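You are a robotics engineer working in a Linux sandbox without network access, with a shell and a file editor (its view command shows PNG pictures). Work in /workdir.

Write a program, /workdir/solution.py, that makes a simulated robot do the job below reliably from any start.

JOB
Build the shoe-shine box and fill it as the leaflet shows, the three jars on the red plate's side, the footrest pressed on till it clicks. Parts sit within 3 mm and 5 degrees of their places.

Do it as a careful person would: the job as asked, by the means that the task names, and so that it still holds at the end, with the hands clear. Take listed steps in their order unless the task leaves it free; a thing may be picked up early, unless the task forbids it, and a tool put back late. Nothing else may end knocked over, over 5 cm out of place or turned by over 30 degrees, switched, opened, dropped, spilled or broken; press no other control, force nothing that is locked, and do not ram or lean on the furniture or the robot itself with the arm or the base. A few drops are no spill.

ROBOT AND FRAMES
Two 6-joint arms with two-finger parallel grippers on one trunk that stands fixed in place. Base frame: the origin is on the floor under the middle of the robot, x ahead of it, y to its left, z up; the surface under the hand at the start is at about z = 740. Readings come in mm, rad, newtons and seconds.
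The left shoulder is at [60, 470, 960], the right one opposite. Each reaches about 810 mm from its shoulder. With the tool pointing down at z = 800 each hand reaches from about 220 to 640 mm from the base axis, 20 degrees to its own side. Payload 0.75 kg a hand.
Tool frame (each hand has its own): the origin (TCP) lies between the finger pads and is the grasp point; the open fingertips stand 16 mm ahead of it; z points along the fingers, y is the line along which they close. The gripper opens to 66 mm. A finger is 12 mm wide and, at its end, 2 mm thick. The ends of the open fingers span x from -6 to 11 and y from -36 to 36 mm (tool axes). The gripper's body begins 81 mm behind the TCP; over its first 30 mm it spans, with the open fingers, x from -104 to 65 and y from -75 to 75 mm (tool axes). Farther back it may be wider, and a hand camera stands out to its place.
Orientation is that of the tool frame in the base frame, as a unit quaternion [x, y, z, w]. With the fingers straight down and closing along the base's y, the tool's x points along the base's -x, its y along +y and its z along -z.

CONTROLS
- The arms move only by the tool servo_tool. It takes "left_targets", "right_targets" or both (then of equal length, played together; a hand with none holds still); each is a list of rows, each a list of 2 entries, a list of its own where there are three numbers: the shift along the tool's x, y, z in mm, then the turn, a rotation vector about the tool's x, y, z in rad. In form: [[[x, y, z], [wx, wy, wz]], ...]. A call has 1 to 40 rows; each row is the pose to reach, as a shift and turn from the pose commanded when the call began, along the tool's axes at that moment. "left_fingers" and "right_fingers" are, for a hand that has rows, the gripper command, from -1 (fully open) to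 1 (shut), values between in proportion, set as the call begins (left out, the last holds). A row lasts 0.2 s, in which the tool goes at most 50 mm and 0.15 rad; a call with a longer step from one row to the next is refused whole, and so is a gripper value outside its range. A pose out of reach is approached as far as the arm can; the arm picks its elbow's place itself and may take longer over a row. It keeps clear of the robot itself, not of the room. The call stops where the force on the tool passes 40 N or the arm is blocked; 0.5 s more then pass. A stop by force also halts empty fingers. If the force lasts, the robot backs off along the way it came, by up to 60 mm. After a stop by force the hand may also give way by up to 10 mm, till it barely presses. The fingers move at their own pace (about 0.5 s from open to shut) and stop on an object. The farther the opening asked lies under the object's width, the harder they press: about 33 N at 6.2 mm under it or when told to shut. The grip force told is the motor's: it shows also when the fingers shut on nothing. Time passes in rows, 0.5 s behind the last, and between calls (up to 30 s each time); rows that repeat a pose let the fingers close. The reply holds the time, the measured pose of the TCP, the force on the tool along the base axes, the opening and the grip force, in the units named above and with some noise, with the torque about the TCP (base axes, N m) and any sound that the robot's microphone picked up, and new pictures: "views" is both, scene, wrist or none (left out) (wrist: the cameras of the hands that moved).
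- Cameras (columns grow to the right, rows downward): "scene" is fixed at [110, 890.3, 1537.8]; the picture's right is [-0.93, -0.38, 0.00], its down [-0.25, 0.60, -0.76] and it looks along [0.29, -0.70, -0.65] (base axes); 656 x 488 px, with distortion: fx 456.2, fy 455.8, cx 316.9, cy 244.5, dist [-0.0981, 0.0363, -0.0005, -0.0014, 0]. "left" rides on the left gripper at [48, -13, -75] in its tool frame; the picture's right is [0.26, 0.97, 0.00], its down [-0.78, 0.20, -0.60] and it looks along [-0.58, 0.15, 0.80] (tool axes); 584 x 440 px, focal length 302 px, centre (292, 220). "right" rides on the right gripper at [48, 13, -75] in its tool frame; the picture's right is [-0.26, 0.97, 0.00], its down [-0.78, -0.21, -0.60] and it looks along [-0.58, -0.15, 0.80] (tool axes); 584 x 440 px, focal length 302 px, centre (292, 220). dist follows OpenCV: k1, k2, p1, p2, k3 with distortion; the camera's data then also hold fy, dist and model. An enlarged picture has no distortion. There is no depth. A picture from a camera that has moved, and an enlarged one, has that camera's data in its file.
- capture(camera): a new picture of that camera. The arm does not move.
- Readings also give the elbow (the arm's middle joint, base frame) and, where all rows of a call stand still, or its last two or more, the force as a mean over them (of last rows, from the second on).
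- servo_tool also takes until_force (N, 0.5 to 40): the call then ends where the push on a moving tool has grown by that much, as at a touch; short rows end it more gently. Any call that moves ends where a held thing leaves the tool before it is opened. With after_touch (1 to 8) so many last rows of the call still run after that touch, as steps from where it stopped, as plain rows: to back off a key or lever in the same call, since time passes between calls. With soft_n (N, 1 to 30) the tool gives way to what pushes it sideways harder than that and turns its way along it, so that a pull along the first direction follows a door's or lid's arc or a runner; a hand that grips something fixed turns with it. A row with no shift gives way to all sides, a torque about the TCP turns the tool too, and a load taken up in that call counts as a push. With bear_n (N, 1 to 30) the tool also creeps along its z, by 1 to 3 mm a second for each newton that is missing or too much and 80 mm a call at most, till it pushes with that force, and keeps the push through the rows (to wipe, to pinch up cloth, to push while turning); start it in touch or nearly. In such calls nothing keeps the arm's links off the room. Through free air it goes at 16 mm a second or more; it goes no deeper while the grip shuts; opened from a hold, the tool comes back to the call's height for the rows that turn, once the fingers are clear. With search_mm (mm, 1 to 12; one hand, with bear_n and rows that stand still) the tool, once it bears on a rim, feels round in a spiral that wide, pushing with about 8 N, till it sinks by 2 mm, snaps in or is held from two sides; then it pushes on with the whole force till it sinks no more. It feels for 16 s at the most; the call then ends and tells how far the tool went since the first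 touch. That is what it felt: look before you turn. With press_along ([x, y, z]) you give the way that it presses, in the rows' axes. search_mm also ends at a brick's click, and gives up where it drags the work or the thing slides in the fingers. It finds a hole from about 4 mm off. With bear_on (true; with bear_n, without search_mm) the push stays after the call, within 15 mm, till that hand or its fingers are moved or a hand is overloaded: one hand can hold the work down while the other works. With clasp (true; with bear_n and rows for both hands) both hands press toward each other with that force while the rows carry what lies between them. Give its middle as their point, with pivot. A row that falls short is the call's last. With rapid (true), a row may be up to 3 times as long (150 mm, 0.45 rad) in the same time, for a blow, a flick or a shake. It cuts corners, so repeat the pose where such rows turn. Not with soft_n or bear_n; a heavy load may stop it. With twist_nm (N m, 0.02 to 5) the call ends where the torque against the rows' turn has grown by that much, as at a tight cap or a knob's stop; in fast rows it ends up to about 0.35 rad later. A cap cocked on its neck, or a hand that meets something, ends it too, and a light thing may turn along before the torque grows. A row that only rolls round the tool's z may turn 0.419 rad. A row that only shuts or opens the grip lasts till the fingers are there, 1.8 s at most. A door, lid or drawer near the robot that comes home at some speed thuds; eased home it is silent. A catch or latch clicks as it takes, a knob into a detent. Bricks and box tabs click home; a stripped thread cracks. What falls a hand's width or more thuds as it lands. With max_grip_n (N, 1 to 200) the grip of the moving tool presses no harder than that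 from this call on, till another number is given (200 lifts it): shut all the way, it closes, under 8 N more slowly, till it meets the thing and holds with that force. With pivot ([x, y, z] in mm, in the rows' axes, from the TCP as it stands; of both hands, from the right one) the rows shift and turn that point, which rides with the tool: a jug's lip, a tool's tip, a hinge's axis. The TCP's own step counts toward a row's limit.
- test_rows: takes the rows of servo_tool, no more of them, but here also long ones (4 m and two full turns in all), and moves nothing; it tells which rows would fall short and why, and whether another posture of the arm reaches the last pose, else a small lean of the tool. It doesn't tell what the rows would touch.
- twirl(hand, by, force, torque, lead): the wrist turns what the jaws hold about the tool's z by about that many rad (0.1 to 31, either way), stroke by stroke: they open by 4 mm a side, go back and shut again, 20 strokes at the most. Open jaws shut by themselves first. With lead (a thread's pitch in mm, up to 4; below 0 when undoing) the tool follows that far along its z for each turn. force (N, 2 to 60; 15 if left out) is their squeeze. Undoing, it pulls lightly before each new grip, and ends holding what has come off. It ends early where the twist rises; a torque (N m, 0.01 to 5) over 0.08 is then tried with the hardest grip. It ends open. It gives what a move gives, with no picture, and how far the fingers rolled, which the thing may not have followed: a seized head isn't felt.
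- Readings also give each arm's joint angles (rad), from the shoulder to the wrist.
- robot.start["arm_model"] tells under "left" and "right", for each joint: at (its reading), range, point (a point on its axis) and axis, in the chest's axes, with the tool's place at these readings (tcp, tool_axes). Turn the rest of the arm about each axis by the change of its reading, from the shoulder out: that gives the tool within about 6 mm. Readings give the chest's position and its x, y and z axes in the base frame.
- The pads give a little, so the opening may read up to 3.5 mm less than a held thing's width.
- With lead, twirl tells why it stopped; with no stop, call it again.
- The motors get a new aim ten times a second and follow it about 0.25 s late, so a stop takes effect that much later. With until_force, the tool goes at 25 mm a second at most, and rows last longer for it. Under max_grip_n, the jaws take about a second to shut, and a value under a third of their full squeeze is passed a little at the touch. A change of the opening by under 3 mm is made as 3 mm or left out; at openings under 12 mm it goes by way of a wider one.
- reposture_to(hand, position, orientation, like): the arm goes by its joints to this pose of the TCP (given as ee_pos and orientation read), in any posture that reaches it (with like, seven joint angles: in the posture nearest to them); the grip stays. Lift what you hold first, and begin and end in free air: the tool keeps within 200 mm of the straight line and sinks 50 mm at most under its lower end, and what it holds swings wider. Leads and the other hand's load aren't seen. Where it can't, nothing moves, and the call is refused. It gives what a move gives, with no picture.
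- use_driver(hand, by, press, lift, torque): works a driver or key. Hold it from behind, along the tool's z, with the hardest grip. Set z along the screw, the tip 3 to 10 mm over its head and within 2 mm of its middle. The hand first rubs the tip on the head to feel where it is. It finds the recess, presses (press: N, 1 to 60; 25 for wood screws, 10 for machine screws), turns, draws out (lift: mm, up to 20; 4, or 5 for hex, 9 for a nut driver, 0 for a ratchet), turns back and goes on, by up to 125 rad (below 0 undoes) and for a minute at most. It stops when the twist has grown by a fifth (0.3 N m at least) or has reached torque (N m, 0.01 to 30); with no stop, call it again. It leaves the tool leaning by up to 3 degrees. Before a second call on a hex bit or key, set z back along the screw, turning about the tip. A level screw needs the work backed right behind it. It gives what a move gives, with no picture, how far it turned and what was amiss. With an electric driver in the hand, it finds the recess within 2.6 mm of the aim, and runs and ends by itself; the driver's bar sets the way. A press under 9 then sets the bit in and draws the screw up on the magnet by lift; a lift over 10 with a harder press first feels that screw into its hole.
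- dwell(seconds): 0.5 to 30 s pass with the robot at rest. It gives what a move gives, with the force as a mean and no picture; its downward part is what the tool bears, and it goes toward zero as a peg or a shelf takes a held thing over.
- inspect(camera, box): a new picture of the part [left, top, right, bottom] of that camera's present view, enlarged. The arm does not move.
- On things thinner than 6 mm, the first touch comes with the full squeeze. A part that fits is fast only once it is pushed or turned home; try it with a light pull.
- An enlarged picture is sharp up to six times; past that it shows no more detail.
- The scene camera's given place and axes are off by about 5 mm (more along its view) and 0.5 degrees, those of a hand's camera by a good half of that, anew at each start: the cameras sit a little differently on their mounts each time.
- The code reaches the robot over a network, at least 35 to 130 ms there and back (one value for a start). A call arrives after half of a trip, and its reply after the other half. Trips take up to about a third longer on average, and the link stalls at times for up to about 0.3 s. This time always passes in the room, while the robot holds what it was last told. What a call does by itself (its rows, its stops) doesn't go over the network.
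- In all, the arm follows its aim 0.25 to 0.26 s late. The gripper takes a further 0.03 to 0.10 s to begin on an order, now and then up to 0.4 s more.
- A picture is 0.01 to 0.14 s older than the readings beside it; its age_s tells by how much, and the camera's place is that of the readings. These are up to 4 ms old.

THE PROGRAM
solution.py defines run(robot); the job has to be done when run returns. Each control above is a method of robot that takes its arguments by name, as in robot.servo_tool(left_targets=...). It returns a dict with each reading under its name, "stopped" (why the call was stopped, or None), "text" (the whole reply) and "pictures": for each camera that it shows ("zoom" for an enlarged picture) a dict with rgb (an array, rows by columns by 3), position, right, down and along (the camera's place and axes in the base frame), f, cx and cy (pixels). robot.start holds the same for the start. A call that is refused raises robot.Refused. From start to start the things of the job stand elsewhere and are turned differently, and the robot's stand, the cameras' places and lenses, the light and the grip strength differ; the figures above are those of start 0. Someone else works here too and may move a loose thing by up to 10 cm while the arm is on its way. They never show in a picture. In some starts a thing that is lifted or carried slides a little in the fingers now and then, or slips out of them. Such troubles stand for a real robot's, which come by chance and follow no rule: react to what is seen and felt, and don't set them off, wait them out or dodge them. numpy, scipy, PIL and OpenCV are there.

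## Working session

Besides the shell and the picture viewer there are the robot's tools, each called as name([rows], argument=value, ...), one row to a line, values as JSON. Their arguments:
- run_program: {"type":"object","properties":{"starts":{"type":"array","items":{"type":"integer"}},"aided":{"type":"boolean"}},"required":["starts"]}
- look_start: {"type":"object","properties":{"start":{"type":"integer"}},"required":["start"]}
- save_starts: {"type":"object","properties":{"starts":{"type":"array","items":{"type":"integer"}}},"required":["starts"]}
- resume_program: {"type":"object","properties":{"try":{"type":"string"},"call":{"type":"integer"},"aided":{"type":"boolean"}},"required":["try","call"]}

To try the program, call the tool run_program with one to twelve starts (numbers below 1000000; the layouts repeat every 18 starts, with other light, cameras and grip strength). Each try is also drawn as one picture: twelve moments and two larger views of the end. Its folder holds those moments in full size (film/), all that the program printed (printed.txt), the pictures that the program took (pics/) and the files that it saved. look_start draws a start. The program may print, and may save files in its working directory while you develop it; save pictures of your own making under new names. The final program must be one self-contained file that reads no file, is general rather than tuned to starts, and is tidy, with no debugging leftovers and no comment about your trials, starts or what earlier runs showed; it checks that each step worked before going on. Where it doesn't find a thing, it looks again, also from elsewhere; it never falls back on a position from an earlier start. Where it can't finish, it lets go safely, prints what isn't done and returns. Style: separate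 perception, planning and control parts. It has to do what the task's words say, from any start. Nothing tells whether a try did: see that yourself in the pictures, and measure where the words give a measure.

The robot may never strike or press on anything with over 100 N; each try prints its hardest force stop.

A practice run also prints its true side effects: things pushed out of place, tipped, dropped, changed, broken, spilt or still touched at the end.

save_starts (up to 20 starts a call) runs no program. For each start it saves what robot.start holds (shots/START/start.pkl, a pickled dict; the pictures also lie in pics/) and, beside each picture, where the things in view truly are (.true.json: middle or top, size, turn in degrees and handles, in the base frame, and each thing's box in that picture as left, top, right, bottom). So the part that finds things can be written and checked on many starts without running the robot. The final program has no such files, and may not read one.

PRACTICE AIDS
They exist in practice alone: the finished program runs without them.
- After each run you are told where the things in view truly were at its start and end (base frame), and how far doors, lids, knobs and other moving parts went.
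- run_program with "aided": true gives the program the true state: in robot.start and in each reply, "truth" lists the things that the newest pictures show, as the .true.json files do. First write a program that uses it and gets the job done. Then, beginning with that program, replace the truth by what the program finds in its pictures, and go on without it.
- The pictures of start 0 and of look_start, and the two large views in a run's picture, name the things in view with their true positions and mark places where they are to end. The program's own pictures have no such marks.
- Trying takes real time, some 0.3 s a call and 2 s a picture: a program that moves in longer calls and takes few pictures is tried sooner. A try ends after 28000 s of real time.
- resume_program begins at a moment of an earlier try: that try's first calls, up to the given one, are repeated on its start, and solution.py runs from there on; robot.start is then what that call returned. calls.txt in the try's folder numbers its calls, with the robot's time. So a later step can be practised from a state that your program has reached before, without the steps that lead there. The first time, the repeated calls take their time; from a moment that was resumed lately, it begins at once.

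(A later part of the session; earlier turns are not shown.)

```bash
cd /workdir && wc -l src/*.py dev/*.py && cat src/a_geometry.py src/b_robot.py
```

```text
   304 src/a_geometry.py
   151 src/b_robot.py
   129 src/c_parts.py
    90 src/d_belief.py
   274 src/e_vision.py
   210 src/f_search.py
   102 src/g_grasps.py
   139 src/h_planning.py
   161 src/i_transfer.py
   155 src/j_control.py
   150 src/k_moves.py
    13 dev/c1.py
    23 dev/c2.py
    21 dev/c3.py
    21 dev/c4.py
    14 dev/e1.py
    28 dev/e2.py
    20 dev/e3.py
    31 dev/e4.py
     9 dev/e5.py
    15 dev/e6.py
    16 dev/e7.py
    28 dev/e8.py
   114 dev/fit0.py
    32 dev/g1.py
    25 dev/g10.py
    42 dev/g11.py
    14 dev/g12.py
    24 dev/g2.py
    30 dev/g3.py
     9 dev/g4.py
    23 dev/g5.py
    18 dev/g6.py
     9 dev/g7.py
    15 dev/g8.py
    22 dev/g9.py
   266 dev/geo0.py
     9 dev/j1.py
    11 dev/j2.py
    23 dev/j3.py
    15 dev/j4.py
    12 dev/j5.py
    23 dev/j6.py
    22 dev/j7.py
    52 dev/mock.py
    22 dev/mont.py
    38 dev/off.py
    15 dev/p1.py
    15 dev/p2.py
    61 dev/rec.py
    23 dev/s1.py
    20 dev/show.py
    24 dev/t1.py
    35 dev/t2.py
    17 dev/t3.py
    10 dev/t4.py
    25 dev/x1.py
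    16 dev/x2.py
     7 dev/x3.py
    28 dev/x4.py
    82 dev/xbase.py
  3352 total
import functools
import itertools

import cv2
import numpy as np
from scipy.sparse.csgraph import dijkstra
from scipy.spatial import ConvexHull
from scipy.spatial.transform import Rotation

# ======================================================================================
# Geometry
# ======================================================================================

RAD = np.pi / 180
UP = np.array([0.0, 0.0, 1.0])


def vec(*values):
    return np.array(values, float)


def norm(v, axis=None):
    return np.linalg.norm(v, axis=axis)


def unit(v):
    v = np.asarray(v, float)
    return v / (np.linalg.norm(v, axis=-1, keepdims=True) + 1e-12)


def wrap(angle, period=2 * np.pi):
    return (angle + period / 2) % period - period / 2


def rotation(axis, angle):
    """Rotation matrices about the axis 0, 1 or 2, for one angle or an array of them."""
    i, j = (axis + 1) % 3, (axis + 2) % 3
    R = np.zeros(np.shape(angle) + (3, 3))
    R[..., axis, axis] = 1
    R[..., i, i] = R[..., j, j] = np.cos(angle)
    R[..., j, i] = np.sin(angle)
    R[..., i, j] = -R[..., j, i]
    return R


rot_x, rot_y, rot_z = (functools.partial(rotation, axis) for axis in range(3))


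def rot_exp(w):
    return cv2.Rodrigues(np.array(w, float))[0]


def rot_log(R):
    return Rotation.from_matrix(R).as_rotvec()


def pose(R=np.eye(3), p=(0, 0, 0)):
    T = np.zeros(np.broadcast_shapes(np.shape(R)[:-2], np.shape(p)[:-1]) + (4, 4))
    T[..., :3, :3] = R
    T[..., :3, 3] = p
    T[..., 3, 3] = 1
    return T


def shift(x=0.0, y=0.0, z=0.0):
    return pose(p=np.stack(np.broadcast_arrays(x, y, z), -1))


def upright(x, y, z, yaw=0.0):
    return shift(x, y, z) @ pose(rot_z(yaw))


def inverse(T):
    R = np.swapaxes(T[..., :3, :3], -1, -2)
    return pose(R, -(R @ T[..., :3, 3:])[..., 0])


def apply(T, points):
    origin = T[:3, 3] if T.ndim == 2 else T[..., None, :3, 3]
    return np.asarray(points, float) @ np.swapaxes(T[..., :3, :3], -1, -2) + origin


def adjoint(T):
    """Turns a small motion (shift, turn) in the axes of T into the same motion in its parent's."""
    A = np.zeros((6, 6))
    A[:3, :3] = A[3:, 3:] = T[:3, :3]
    A[:3, 3:] = np.cross(T[:3, 3], T[:3, :3].T).T
    return A


def twist(d):
    """The pose that a shift d[:3] and a rotation vector d[3:] describe."""
    return pose(rot_exp(d[3:]), d[:3])


def untwist(T):
    return np.r_[T[:3, 3], rot_log(T[:3, :3])]


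def yaw_of(T):
    return float(np.arctan2(T[1, 0] - T[0, 1], T[0, 0] + T[1, 1]))


def tilt_of(T):
    return float(np.arccos(np.clip(T[2, 2], -1, 1)))


def spread(x, y, z, rx, ry, rz):
    """Standard deviations of a pose, given in mm and degrees."""
    return vec(x, y, z, rx * RAD, ry * RAD, rz * RAD)


class Frame:
    """A pose that rides on a parent frame, or stands in the base frame."""

    def __init__(self, T=None, parent=None):
        self.T = np.eye(4) if T is None else T.copy()
        self.parent = parent

    def world(self):
        return self.T if self.parent is None else self.parent.world() @ self.T

    def chain(self):
        return [self] + ([] if self.parent is None else self.parent.chain())

    def put(self, T):
        T = T if self.parent is None else inverse(self.parent.world()) @ T
        self.T = twist(untwist(T))

    def attach(self, parent):
        T = self.world()
        self.parent = parent
        self.put(T)

    def motions(self):
        """How the frame moves in the base frame with each of its unknown errors."""
        return adjoint(self.world())

    def correct(self, errors):
        self.T = self.T @ twist(errors)


class Shape:
    """The edges of a thing, as points with tangents, and its volume, as convex solids."""

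    def __init__(self):
        self.points = np.zeros((0, 3))
        self.tangents = np.zeros((0, 3))
        self.outward = np.zeros((0, 3))
        self.edge = np.zeros(0, int)
        self.tubes = []
        self.solids = []
        self.corners = []

    def _add_edge(self, points, tangents, outward):
        number = self.edge[-1] + 1 if len(self.edge) else 0
        self.points = np.vstack([self.points, points])
        self.tangents = np.vstack([self.tangents, np.broadcast_to(tangents, points.shape)])
        self.outward = np.vstack([self.outward, np.broadcast_to(outward, points.shape)])
        self.edge = np.r_[self.edge, np.full(len(points), number)]

    def line(self, a, b, outward=(0, 0, 1)):
        a, b = vec(*a), vec(*b)
        length = norm(b - a)
        margin = min(1.0, 0.3 * length)
        along = np.linspace(margin, length - margin, max(2, int(length)))
        self._add_edge(a + along[:, None] * unit(b - a), unit(b - a), unit(outward))
        return self

    def ring(self, z, radius, x=0.0, y=0.0, facing=1.0):
        """A level circle; a radius below zero makes it the rim of a hole."""
        a = np.linspace(0, 2 * np.pi, max(24, int(6 * abs(radius))), endpoint=False)
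        radial = np.c_[np.cos(a), np.sin(a), 0 * a]
        self._add_edge(vec(x, y, z) + radius * radial, np.cross(UP, radial), unit(radial + facing * UP))
        return self

    def outline(self, corners, z, facing=1.0):
        """Edges along a level polygon, whose corners run anticlockwise round the material."""
        for a, b in zip(corners, np.roll(corners, -1, axis=0)):
            self.line((*a, z), (*b, z), unit((b[1] - a[1], a[0] - b[0], 0)) + facing * UP)
        return self

    def solid(self, corners):
        corners = np.array(corners, float)
        planes = ConvexHull(corners).equations
        _, first = np.unique(planes.round(5), axis=0, return_index=True)
        self.solids.append(planes[first])
        self.corners.append(corners)
        return self

    def block(self, box):
        return self.solid(list(itertools.product(box[0:2], box[2:4], box[4:6])))

    def lathe(self, profile, x=0.0, y=0.0):
        """A round body from (z, radius) pairs."""
        a = np.linspace(0, 2 * np.pi, 16, endpoint=False)
        for (z0, r0), (z1, r1) in zip(profile[:-1], profile[1:]):
            if z1 > z0:
                self.solid([(x + r * np.cos(t), y + r * np.sin(t), z) for z, r in ((z0, r0), (z1, r1)) for t in a])
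                self.tubes.append((x, y, z0, r0, z1, r1))
        return self

    def carved(self, add, cut=()):
        """A body of the boxes `add` less the boxes `cut`, each (x0, x1, y0, y1, z0, z1)."""
        boxes = np.array(list(add) + list(cut), float)
        grid = [np.unique(boxes[:, 2 * k:2 * k + 2]) for k in range(3)]
        full = np.zeros([len(g) - 1 for g in grid], bool)
        for n, box in enumerate(boxes):
            full[tuple(slice(*np.searchsorted(grid[k], box[2 * k:2 * k + 2])) for k in range(3))] = n < len(add)
        self._carved_edges(grid, np.pad(full, 1))
        self._carved_solids(grid, full)
        return self

    def _carved_edges(self, grid, full):
        signs = np.array([[-1, -1], [-1, 1], [1, -1], [1, 1]])
        for k in range(3):
            u, v = [axis for axis in range(3) if axis != k]
            cells = full.transpose(u, v, k)
            for i, j in itertools.product(range(len(grid[u])), range(len(grid[v]))):
                around = [tuple(c) for c in cells[i:i + 2, j:j + 2, 1:-1].reshape(4, -1).T]
                start = 0
                for filled, run in itertools.groupby(around):
                    end = start + len(list(run))
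                    if sum(filled) == 1:
                        a, b, outward = np.zeros((3, 3))
                        a[[u, v, k]] = grid[u][i], grid[v][j], grid[k][start]
                        b[[u, v, k]] = grid[u][i], grid[v][j], grid[k][end]
                        outward[[u, v]] = -signs[filled.index(True)]
                        self.line(a, b, outward)
                    start = end

    def _carved_solids(self, grid, full):
        todo = full.copy()
        while todo.any():
            low = np.argwhere(todo)[0]
            span = np.array([low, low + 1])
            for k, (end, step) in itertools.product(range(3), ((1, 1), (0, -1))):
                while 0 <= span[end, k] + step <= full.shape[k]:
                    span[end, k] += step
                    if not full[tuple(map(slice, *span))].all():
                        span[end, k] -= step
                        break
            todo[tuple(map(slice, *span))] = False
            self.block([grid[k][span[end, k]] for k in range(3) for end in (0, 1)])

    def done(self):
        corners = np.vstack(self.corners)
        self.low, self.high = corners.min(0), corners.max(0)
        self.middle = (self.low + self.high) / 2
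        self.radius = norm(self.high - self.low) / 2
        self.planes = np.vstack(self.solids)
        self.first_plane = np.cumsum([0] + [len(s) for s in self.solids[:-1]])
        return self

    def skin(self, spacing):
        """Points all over the surface, about `spacing` apart."""
        points = [np.vstack(self.corners)]
        for corners in self.corners:
            for a, b, c in corners[ConvexHull(corners).simplices]:
                n = int(2 * max(norm(a - b), norm(b - c), norm(a - c)) / spacing) + 1
                i, j = np.triu_indices(n + 1)
                points.append(a + np.outer(i / n, b - a) + np.outer(1 - j / n, c - a))
        points = np.vstack(points)
        points = points[self.distance(points) > -0.01]
        return points[np.unique((points / spacing).round(), axis=0, return_index=True)[1]]

    def spots(self):
        """Some points spread evenly through the volume."""
        points = np.random.default_rng(0).uniform(self.low, self.high, (3000, 3))
        return points[self.distance(points) < 0][:120]

    def contour(self, eye):
        """Edge points, tangents, outward directions and edge numbers as seen from `eye`."""
        parts = [(self.points, self.tangents, self.outward, self.edge)]
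        for n, (x, y, z0, r0, z1, r1) in enumerate(self.tubes):
            slope = (r1 - r0) / (z1 - z0)
            away = np.hypot(eye[0] - x, eye[1] - y)
            reach = r0 + slope * (eye[2] - z0)
            if abs(reach) >= away or z1 - z0 < 3:
                continue
            z = np.linspace(z0 + 0.7, z1 - 0.7, int(z1 - z0))
            for side in (0, 1):
                a = np.arctan2(eye[1] - y, eye[0] - x) + (2 * side - 1) * np.arccos(reach / away)
                radial = vec(np.cos(a), np.sin(a), 0)
                points = vec(x, y, 0) + np.outer(r0 + slope * (z - z0), radial) + np.outer(z, UP)
                parts.append((points, np.tile(unit(UP + slope * radial), (len(z), 1)),
                              np.tile(radial, (len(z), 1)), np.full(len(z), 1000 + 2 * n + side)))
        return [np.concatenate(column) for column in zip(*parts)]

    def crossing(self, points, eye):
        """How many mm of the way from each point to `eye` lie inside the shape."""
        a = points @ self.planes[:, :3].T + self.planes[:, 3]
        b = self.planes[:, :3] @ eye + self.planes[:, 3]
        slope = np.where(np.abs(a - b) < 1e-9, 1e-9, a - b)
        t = a / slope
        enter = np.maximum.reduceat(np.where(slope > 0, t, 0), self.first_plane, axis=1).clip(0, None)
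        leave = np.minimum.reduceat(np.where(slope < 0, t, 1), self.first_plane, axis=1).clip(None, 1)
        return (leave - enter).clip(0, None).max(1) * norm(points - eye, 1)

    def distance(self, points):
        """A lower bound of each point's distance from the shape, below zero inside it."""
        a = points @ self.planes[:, :3].T + self.planes[:, 3]
        return np.maximum.reduceat(a, self.first_plane, axis=1).min(1)


# ======================================================================================
# The robot's build
# ======================================================================================

SIDES = ("left", "right")
SHOULDER = {"left": vec(60, 470, 960), "right": vec(60, -470, 960)}
HANDED = {"left": -1.0, "right": 1.0}
ELBOW_OFFSET, FOREARM, HAND_LENGTH = vec(60, 0, 300), 300.0, 199.8
JOINT_AXES = (2, 1, 1, 0, 1, 0)
JOINT_LOW = vec(-0.9, -1.7, 0.5, -2.9, 0.3, -2.95)
JOINT_HIGH = vec(2.2, 1.12, 2.7, 2.9, 2.1, 2.95)
FLANGE = pose(rot_y(np.pi / 2), (HAND_LENGTH, 0, 0))
FINGERS_DOWN = np.diag([-1.0, 1.0, -1.0])
FINGER_TIP = vec(3.3, 0, 16)
FULL_GAP = 66.0
CAMERA_MOUNT = {"left": pose(rot_exp(vec(-31.2, -24.0, 72.42) * RAD), (48.3, -13, -74.8)),
                "right": pose(rot_exp(vec(-25.7, -33.42, 100.8) * RAD), (48.3, 13, -74.8))}
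FOCAL, PICTURE_SIZE = 302.1, vec(584, 440)


def joint_frames(side, q):
    """The frames behind the six joints and, last, the tool's; q may hold many postures."""
    q = np.asarray(q, float)
    places = (SHOULDER[side], (0, 0, 0), ELBOW_OFFSET, (FOREARM, 0, 0), (0, 0, 0), (0, 0, 0))
    frames = [np.eye(4)]
    for k, (axis, place) in enumerate(zip(JOINT_AXES, places)):
        angle = q[..., k] * (1 if axis == 1 else HANDED[side]) - (k == 2) * np.pi / 2
        frames.append(frames[-1] @ pose(rotation(axis, angle), place))
    return frames[1:] + [frames[-1] @ FLANGE]


def tool_pose(side, q):
    return joint_frames(side, q)[-1]


def joint_motions(side, q):
    """The tool's motion (shift at the base's origin, turn) for each joint, as columns."""
    return np.array([adjoint(T)[:, 3 + axis] * (1 if axis == 1 else HANDED[side])
                     for T, axis in zip(joint_frames(side, q), JOINT_AXES)]).T


def joints_for(side, T):
    """The elbow-up postures for the tool poses T; out of reach, the elbow is straight."""
    upper = norm(ELBOW_OFFSET)
    bend = np.arctan2(ELBOW_OFFSET[0], ELBOW_OFFSET[2])
    wrist = T[..., :3, 3] - HAND_LENGTH * T[..., :3, 2] - SHOULDER[side]
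    d = norm(wrist, -1)
    waist = np.arctan2(wrist[..., 1], wrist[..., 0])
    shoulder = (np.arccos(wrist[..., 2] / d) - bend
                - np.arccos(np.clip((upper ** 2 + d ** 2 - FOREARM ** 2) / (2 * upper * d), -1, 1)))
    elbow = np.pi + bend - np.arccos(np.clip((upper ** 2 + FOREARM ** 2 - d ** 2) / (2 * upper * FOREARM), -1, 1))
    M = rot_y(np.pi / 2 - shoulder - elbow) @ rot_z(-waist) @ T[..., :3, :3] @ FLANGE[:3, :3].T
    g = HANDED[side]
    return np.stack([g * waist, shoulder, elbow, g * np.arctan2(M[..., 1, 0], -M[..., 2, 0]),
                     np.arccos(np.clip(M[..., 0, 0], -1, 1)), g * np.arctan2(M[..., 0, 1], M[..., 0, 2])], -1)


def joint_room(q):
    """How far, in rad, a posture is from the nearest end of the joints' useful ranges."""
    return np.minimum(q - JOINT_LOW, JOINT_HIGH - q).min(-1)


def weight_torques(q):
    """What the arm's own weight puts on each joint, in N m."""
    _, shoulder, elbow, roll, pitch, _ = np.moveaxis(q, -1, 0)
    sin, cos = np.sin(shoulder + elbow), np.cos(shoulder + elbow)
    hand = 90 * (sin * np.cos(pitch) + cos * np.cos(roll) * np.sin(pitch))
    forearm = hand + 1.5 * FOREARM * sin
    upper = forearm + 2.5 * (ELBOW_OFFSET[0] * np.cos(shoulder) + ELBOW_OFFSET[2] * np.sin(shoulder))
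    wrist = 90 * (sin * np.cos(roll) * np.cos(pitch) + cos * np.sin(pitch))
    return 0.008 * np.stack([0 * hand, upper, forearm, -90 * sin * np.sin(roll) * np.sin(pitch), wrist, 0 * hand], -1)


def tool_turn(heading, lean):
    """The tool's axes with the fingers down and leaning forward, toward the compass `heading`."""
    return rot_z(heading) @ rot_y(-np.asarray(lean)) @ FINGERS_DOWN


def finger_shape(sign):
    """One finger, with the inner face of its tip at y = 0."""
    def section(z, x0, x1, y0, y1):
        return np.array([(x0, y0, z), (x1, y0, z), (x1, y1, z), (x0, y1, z)]) * (1, sign, 1)

    tip, middle = section(16, -1.54, 8.25, 0, 2.16), section(-25, -15.57, 16.89, 3.72, 18.86)
    root = section(-60, -28, 28, 6.9, 30)
    shape = Shape().line(tip[0], tip[1])
    for k in (0, 2):
        shape.line(tip[k], middle[k] + 0.3 * (middle[k] - tip[k]), middle[k] - middle.mean(0))
    shape.solid(np.r_[tip, middle]).solid(np.r_[middle, root])
    return shape.solid(np.r_[root, section(-80, -18, 23, 6.9, 30)]).done()


FINGER_SHAPES = {sign: finger_shape(sign) for sign in (-1, 1)}
PALM_SHAPE = (Shape().block((-16, 28, -77, 77, -105, -80)).block((28, 66, -36, 36, -108, -74))
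              .block((-112, -38, -28, 28, -145, -101)).block((-38, 38, -36, 36, -235, -100)).done())
FOREARM_SHAPE = Shape().block((-35, FOREARM, -36, 36, -28, 28)).done()
UPPER_ARM_SHAPE = Shape().block((-30, 30, -45, 45, 0, 330)).block((-30, 90, -45, 45, 270, 330)).done()


class Linkage(Frame):
    """Where a tool truly is: its reading, corrected for the errors of the arm's build.

    The errors are the joints' offsets, their sag under the arm's weight, a rest that changes
    as the arm moves, and the shoulder's own place.
    """

    OFFSET, SAG, REST, BASE = slice(0, 6), slice(6, 12), slice(12, 18), slice(18, 24)
    REST_SPREAD = vec(0.04, 0.04, 0.05, 0.07, 0.07, 0.07) * RAD
    SPREAD = np.r_[np.full(6, 1.5 * RAD), vec(0, 0.001, 0.002, 0.004, 0.004, 0), REST_SPREAD,
                   spread(3, 3, 3, 0.2, 0.2, 0.01)]

    def __init__(self, side):
        super().__init__()
        self.side = side
        self.errors = np.zeros(len(self.SPREAD))
        self.q = np.zeros(6)

    def offsets(self, q):
        e = self.errors
        return e[self.OFFSET] + e[self.SAG] * weight_torques(q) + e[self.REST]

    def base(self):
        return pose(p=SHOULDER[self.side]) @ twist(self.errors[self.BASE]) @ pose(p=-SHOULDER[self.side])

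    def true_pose(self, q):
        return self.base() @ tool_pose(self.side, q + self.offsets(q))

    def readings_for(self, T):
        """The joint readings at which the tool truly has the pose T."""
        q = joints_for(self.side, inverse(self.base()) @ T)
        return q - self.offsets(q - self.errors[self.OFFSET])

    def note(self, q, belief):
        """Takes new joint readings; the rest of the error fades with the way gone."""
        kept, fresh = np.ones(len(self.errors)), np.zeros(len(self.errors))
        kept[self.REST] = np.exp(-norm(q - self.q))
        fresh[self.REST] = self.REST_SPREAD * np.sqrt(1 - kept[self.REST] ** 2)
        belief.fade(self, kept, fresh)
        self.q = q
        self.correct(self.errors * (kept - 1))

    def motions(self):
        joints = adjoint(self.base()) @ joint_motions(self.side, self.q + self.offsets(self.q))
        return np.c_[joints, joints * weight_torques(self.q), joints,
                     adjoint(pose(p=SHOULDER[self.side]))]

    def correct(self, errors):
        self.errors = self.errors + errors
        self.T = self.true_pose(self.q)
```

```bash
cd /workdir && cat src/c_parts.py src/d_belief.py
```

```text
# ======================================================================================
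# The kit
# ======================================================================================

TABLE_Z = 740.0
RACK_PITCH, RACK_BASE = 40.0, 6.0
WALL = 45.5
POST_X, POST_Y, DIVIDER_X = 125.0, 78.0, 40.0
ITEM_X, ITEM_Y = 79.0, 39.0
QUARTERS = np.arange(4) * np.pi / 2
HALVES = np.arange(2) * np.pi


def square(x, y, half, z0, z1):
    return x - half, x + half, y - half, y + half, z0, z1


def floor_shape():
    holes = [square(x, y, 7.4, -12, 0) for x in (-POST_X, POST_X) for y in (-POST_Y, POST_Y)]
    return Shape().carved([(-145, 145, -98, 98, -17, 0)], holes).done()


def post_shape():
    shape = Shape().carved([square(0, 0, 14, 0, 46), square(0, 0, 6.9, -12, 0)],
                           [(8, 14, -5.6, 5.6, 0, 46), (-5.6, 5.6, 8, 14, 0, 46)])
    return shape.lathe([(46, 4.5), (56.5, 4.5), (58, 3)]).done()


def panel_shape(half, grooves, width):
    return Shape().carved([(-half, half, -5, 5, 0, WALL)],
                          [(x - width / 2, x + width / 2, 1, 5, 0, WALL) for x in grooves]).done()


def divider_shape():
    return Shape().carved([(-76.5, 76.5, -3, 3, 0, WALL)], [(-5.6, 5.6, -3, 3, 22, WALL)]).done()


def handle_shape():
    slots = [(x - 3.6, x + 3.6, -5, 5, 0, 23.2) for x in (-DIVIDER_X, DIVIDER_X)]
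    return Shape().carved([(-123.5, 123.5, -5, 5, 0, WALL), (-80, 80, -5, 5, 0, 125), (-30, 30, -5, 5, 0, 135)],
                          slots + [(-42, 42, -5, 5, 74, 102)]).done()


def rail_shape():
    shape = Shape().carved([(-95, 95, -14, 14, 0, 12)])
    return shape.ring(12, -5.2, -POST_Y).ring(12, -5.2, POST_Y).done()


def round_shape(profile, rims):
    shape = Shape().lathe(profile).ring(0.5, profile[0][1], facing=-1)
    for z, radius in rims:
        shape.ring(z, radius)
    return shape.done()


def footrest_shape():
    half = np.array([(-100, 12), (-96, 19.5), (-88, 22.5), (-60, 22), (-18.5, 19.3), (20, 24.5), (50, 28),
                     (74, 25.5), (92, 19), (101, 11), (104.5, 3)])
    rim = np.r_[half * (1, -1), half[::-1]]
    shape = Shape().outline(rim, 21)
    for part in (rim[rim[:, 0] <= -18.5], rim[rim[:, 0] >= -18.5]):
        shape.solid([(x, y, z) for x, y in part for z in (11, 21)])
    for x in (-80, -66, -52, 30, 44, 58, 72):
        shape.outline(vec((-3, -19), (-3, 19), (3, 19), (3, -19)) + (x, 0), 21.7)
    return shape.block((-34, 34, -9, 9, 0, 11)).done()


def holder_shape():
    holes = [square(x, 0, 8, 3, 16) for x in (-90, -30, 30, 90)]
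    return Shape().carved([(-108.3, 108.3, -22, 22, 0, 16)], holes).done()


def leaflet_shape():
    sheet = np.array([(0, -215, 2), (0, 215, 2), (147, 215, 257), (147, -215, 257)])
    shape = Shape().solid(np.r_[sheet, sheet + (4, 0, -2)])
    for a, b in zip(sheet, np.roll(sheet, 1, axis=0)):
        shape.line(a, b, (a + b) / 2 - sheet.mean(0))
    return shape.done()


class Kind:
    """What the things of one name have in common.

    `same` lists the turns about z that leave such a thing as it is (None: it is round), and
    `alike` those that change only a detail.
    """

    def __init__(self, name, shape, colour, same=(0.0,), alike=(0.0,)):
        self.name, self.shape, self.colour = name, shape, colour
        self.round = same is None
        self.same = np.arange(24) * np.pi / 12 if self.round else np.array(same)
        self.alike = np.array(alike)


JAR_SHAPE = round_shape([(0, 23), (48, 23), (48, 23.5), (61, 23.5), (62, 22.5)], [(61.6, 23.1)])
FLOOR = Kind("box floor", floor_shape(), "tan", alike=HALVES)
POST = Kind("corner post", post_shape(), "walnut", alike=QUARTERS)
LONG_PANEL = Kind("long panel", panel_shape(116.5, (-DIVIDER_X, DIVIDER_X), 7.2), "green", alike=HALVES)
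SHORT_PANEL = Kind("short panel", panel_shape(69.5, (0,), 11.2), "green", alike=HALVES)
DIVIDER = Kind("divider", divider_shape(), "tan", same=HALVES)
HANDLE = Kind("handle board", handle_shape(), "tan", same=HALVES)
RAIL = Kind("rail", rail_shape(), "walnut", same=HALVES)
BLACK_JAR = Kind("black jar", JAR_SHAPE, "black", None)
BROWN_JAR = Kind("brown jar", JAR_SHAPE, "brown", None)
WHITE_JAR = Kind("white jar", JAR_SHAPE, "white", None)
BOTTLE = Kind("bottle", round_shape([(0, 22), (72, 22), (82, 12.3), (103, 12.3)], [(103, 12)]), "blue", None)
BRUSH = Kind("brush", round_shape([(0, 20.5), (18, 20.5), (18, 22.5), (30, 22.5), (30, 9), (54, 9), (60, 14.5),
                                   (66, 15), (74, 14.5), (82, 9.5)], [(30, 22.3)]), "tan", None)
CAN = Kind("can", round_shape([(0, 21.7), (100, 21.7)], [(100, 21.3)]), "red", None)
FOOTREST = Kind("footrest", footrest_shape(), "walnut", alike=HALVES)
HOLDER = Kind("post holder", holder_shape(), "tan", same=HALVES)
LEAFLET = Kind("leaflet", leaflet_shape(), "white")
BOARDS = (LONG_PANEL, SHORT_PANEL, DIVIDER, HANDLE)
KIT = {FLOOR: 1, LONG_PANEL: 2, SHORT_PANEL: 2, HANDLE: 1, DIVIDER: 2, LEAFLET: 1, HOLDER: 1, FOOTREST: 1, RAIL: 2,
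       BOTTLE: 1, CAN: 1, BRUSH: 1, BROWN_JAR: 1, BLACK_JAR: 1, POST: 4, WHITE_JAR: 1}
FINGER = {sign: Kind("finger", shape, "black") for sign, shape in FINGER_SHAPES.items()}
PALM = Kind("palm", PALM_SHAPE, "black")
LOWER_LINK = Kind("forearm", FOREARM_SHAPE, "black")
UPPER_LINK = Kind("upper arm", UPPER_ARM_SHAPE, "black")


class Body(Frame):
    """A thing of some kind at some pose."""

    def __init__(self, kind, T=None, parent=None):
        super().__init__(T, parent)
        self.kind, self.shape = kind, kind.shape


# ======================================================================================
# Perception: what is known, and how well
# ======================================================================================

class Belief:
    """A Kalman filter over the small errors of all frames: arms, cameras and things."""

    def __init__(self):
        self.P = np.zeros((0, 0))
        self.slots = {}

    def add(self, frame, deviations):
        """Begins anew with a frame, whose errors have these standard deviations."""
        if frame not in self.slots:
            self.slots[frame] = slice(len(self.P), len(self.P) + len(deviations))
            self.P = np.pad(self.P, (0, len(deviations)))
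        self.fade(frame, 0.0, deviations)

    def begin(self, frame, covariance):
        self.add(frame, np.zeros(6))
        self.P[self.slots[frame], self.slots[frame]] = covariance

    def remove(self, frame):
        gone = self.slots.pop(frame)
        self.P = np.delete(np.delete(self.P, gone, 0), gone, 1)
        size = gone.stop - gone.start
        self.slots = {f: s if s.start < gone.start else slice(s.start - size, s.stop - size)
                      for f, s in self.slots.items()}

    def fade(self, frame, kept, deviations):
        """Keeps a share of a frame's errors and adds fresh ones."""
        slot = self.slots[frame]
        scale = np.ones(len(self.P))
        scale[slot] = kept
        self.P *= np.outer(scale, scale)
        self.P[slot, slot] += np.diag(np.square(deviations))

    def loosen(self, frame, deviations, at=np.eye(4)):
        """Allows for an unknown small move of a frame about the pose `at` in it."""
        slot = self.slots[frame]
        root = adjoint(at) * deviations
        self.P[slot, slot] += root @ root.T

    def jacobian(self, frame, reference=None):
        """How the errors move `frame` against `reference`, in the frame's own axes."""
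        J = np.zeros((6, len(self.P)))
        chain, other = frame.chain(), reference.chain() if reference else []
        for link in chain + other:
            if link in self.slots and (link in chain) != (link in other):
                J[:, self.slots[link]] = link.motions() * (1 if link in chain else -1)
        return adjoint(inverse(frame.world())) @ J

    def doubt(self, frame, reference=None):
        J = self.jacobian(frame, reference)
        return J @ self.P @ J.T

    def attach(self, frame, parent):
        J = self.jacobian(frame, parent)
        change = np.eye(len(self.P))
        change[self.slots[frame]] = J
        self.P = change @ self.P @ change.T
        frame.attach(parent)

    def turn(self, frame, change):
        """Gives a frame other axes, without moving what is known of its errors."""
        slot = self.slots[frame]
        self.P[slot] = adjoint(inverse(change)) @ self.P[slot]
        self.P[:, slot] = self.P[:, slot] @ adjoint(inverse(change)).T
        frame.T = frame.T @ change

    def update(self, frame, reference, measured, information):
        """Takes in a pose of `frame` in `reference`, measured with that information matrix."""
        made = np.zeros(len(self.P))
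        for _ in range(3):
            J = self.jacobian(frame, reference)
            present = frame.world() if reference is None else inverse(reference.world()) @ frame.world()
            gain = self.P @ J.T @ np.linalg.solve(np.eye(6) + information @ J @ self.P @ J.T, information)
            step = gain @ (untwist(inverse(present) @ measured) + J @ made) - made
            for link, slot in self.slots.items():
                link.correct(step[slot])
            made += step
        self.P -= gain @ J @ self.P
        self.P = (self.P + self.P.T) / 2

    def tell(self, frame, reference, measured, deviations, at=np.eye(4)):
        """As update, with standard deviations that hold at the pose `at` in the frame."""
        root = adjoint(inverse(at)) / deviations[:, None]
        self.update(frame, reference, measured, root.T @ root)
```

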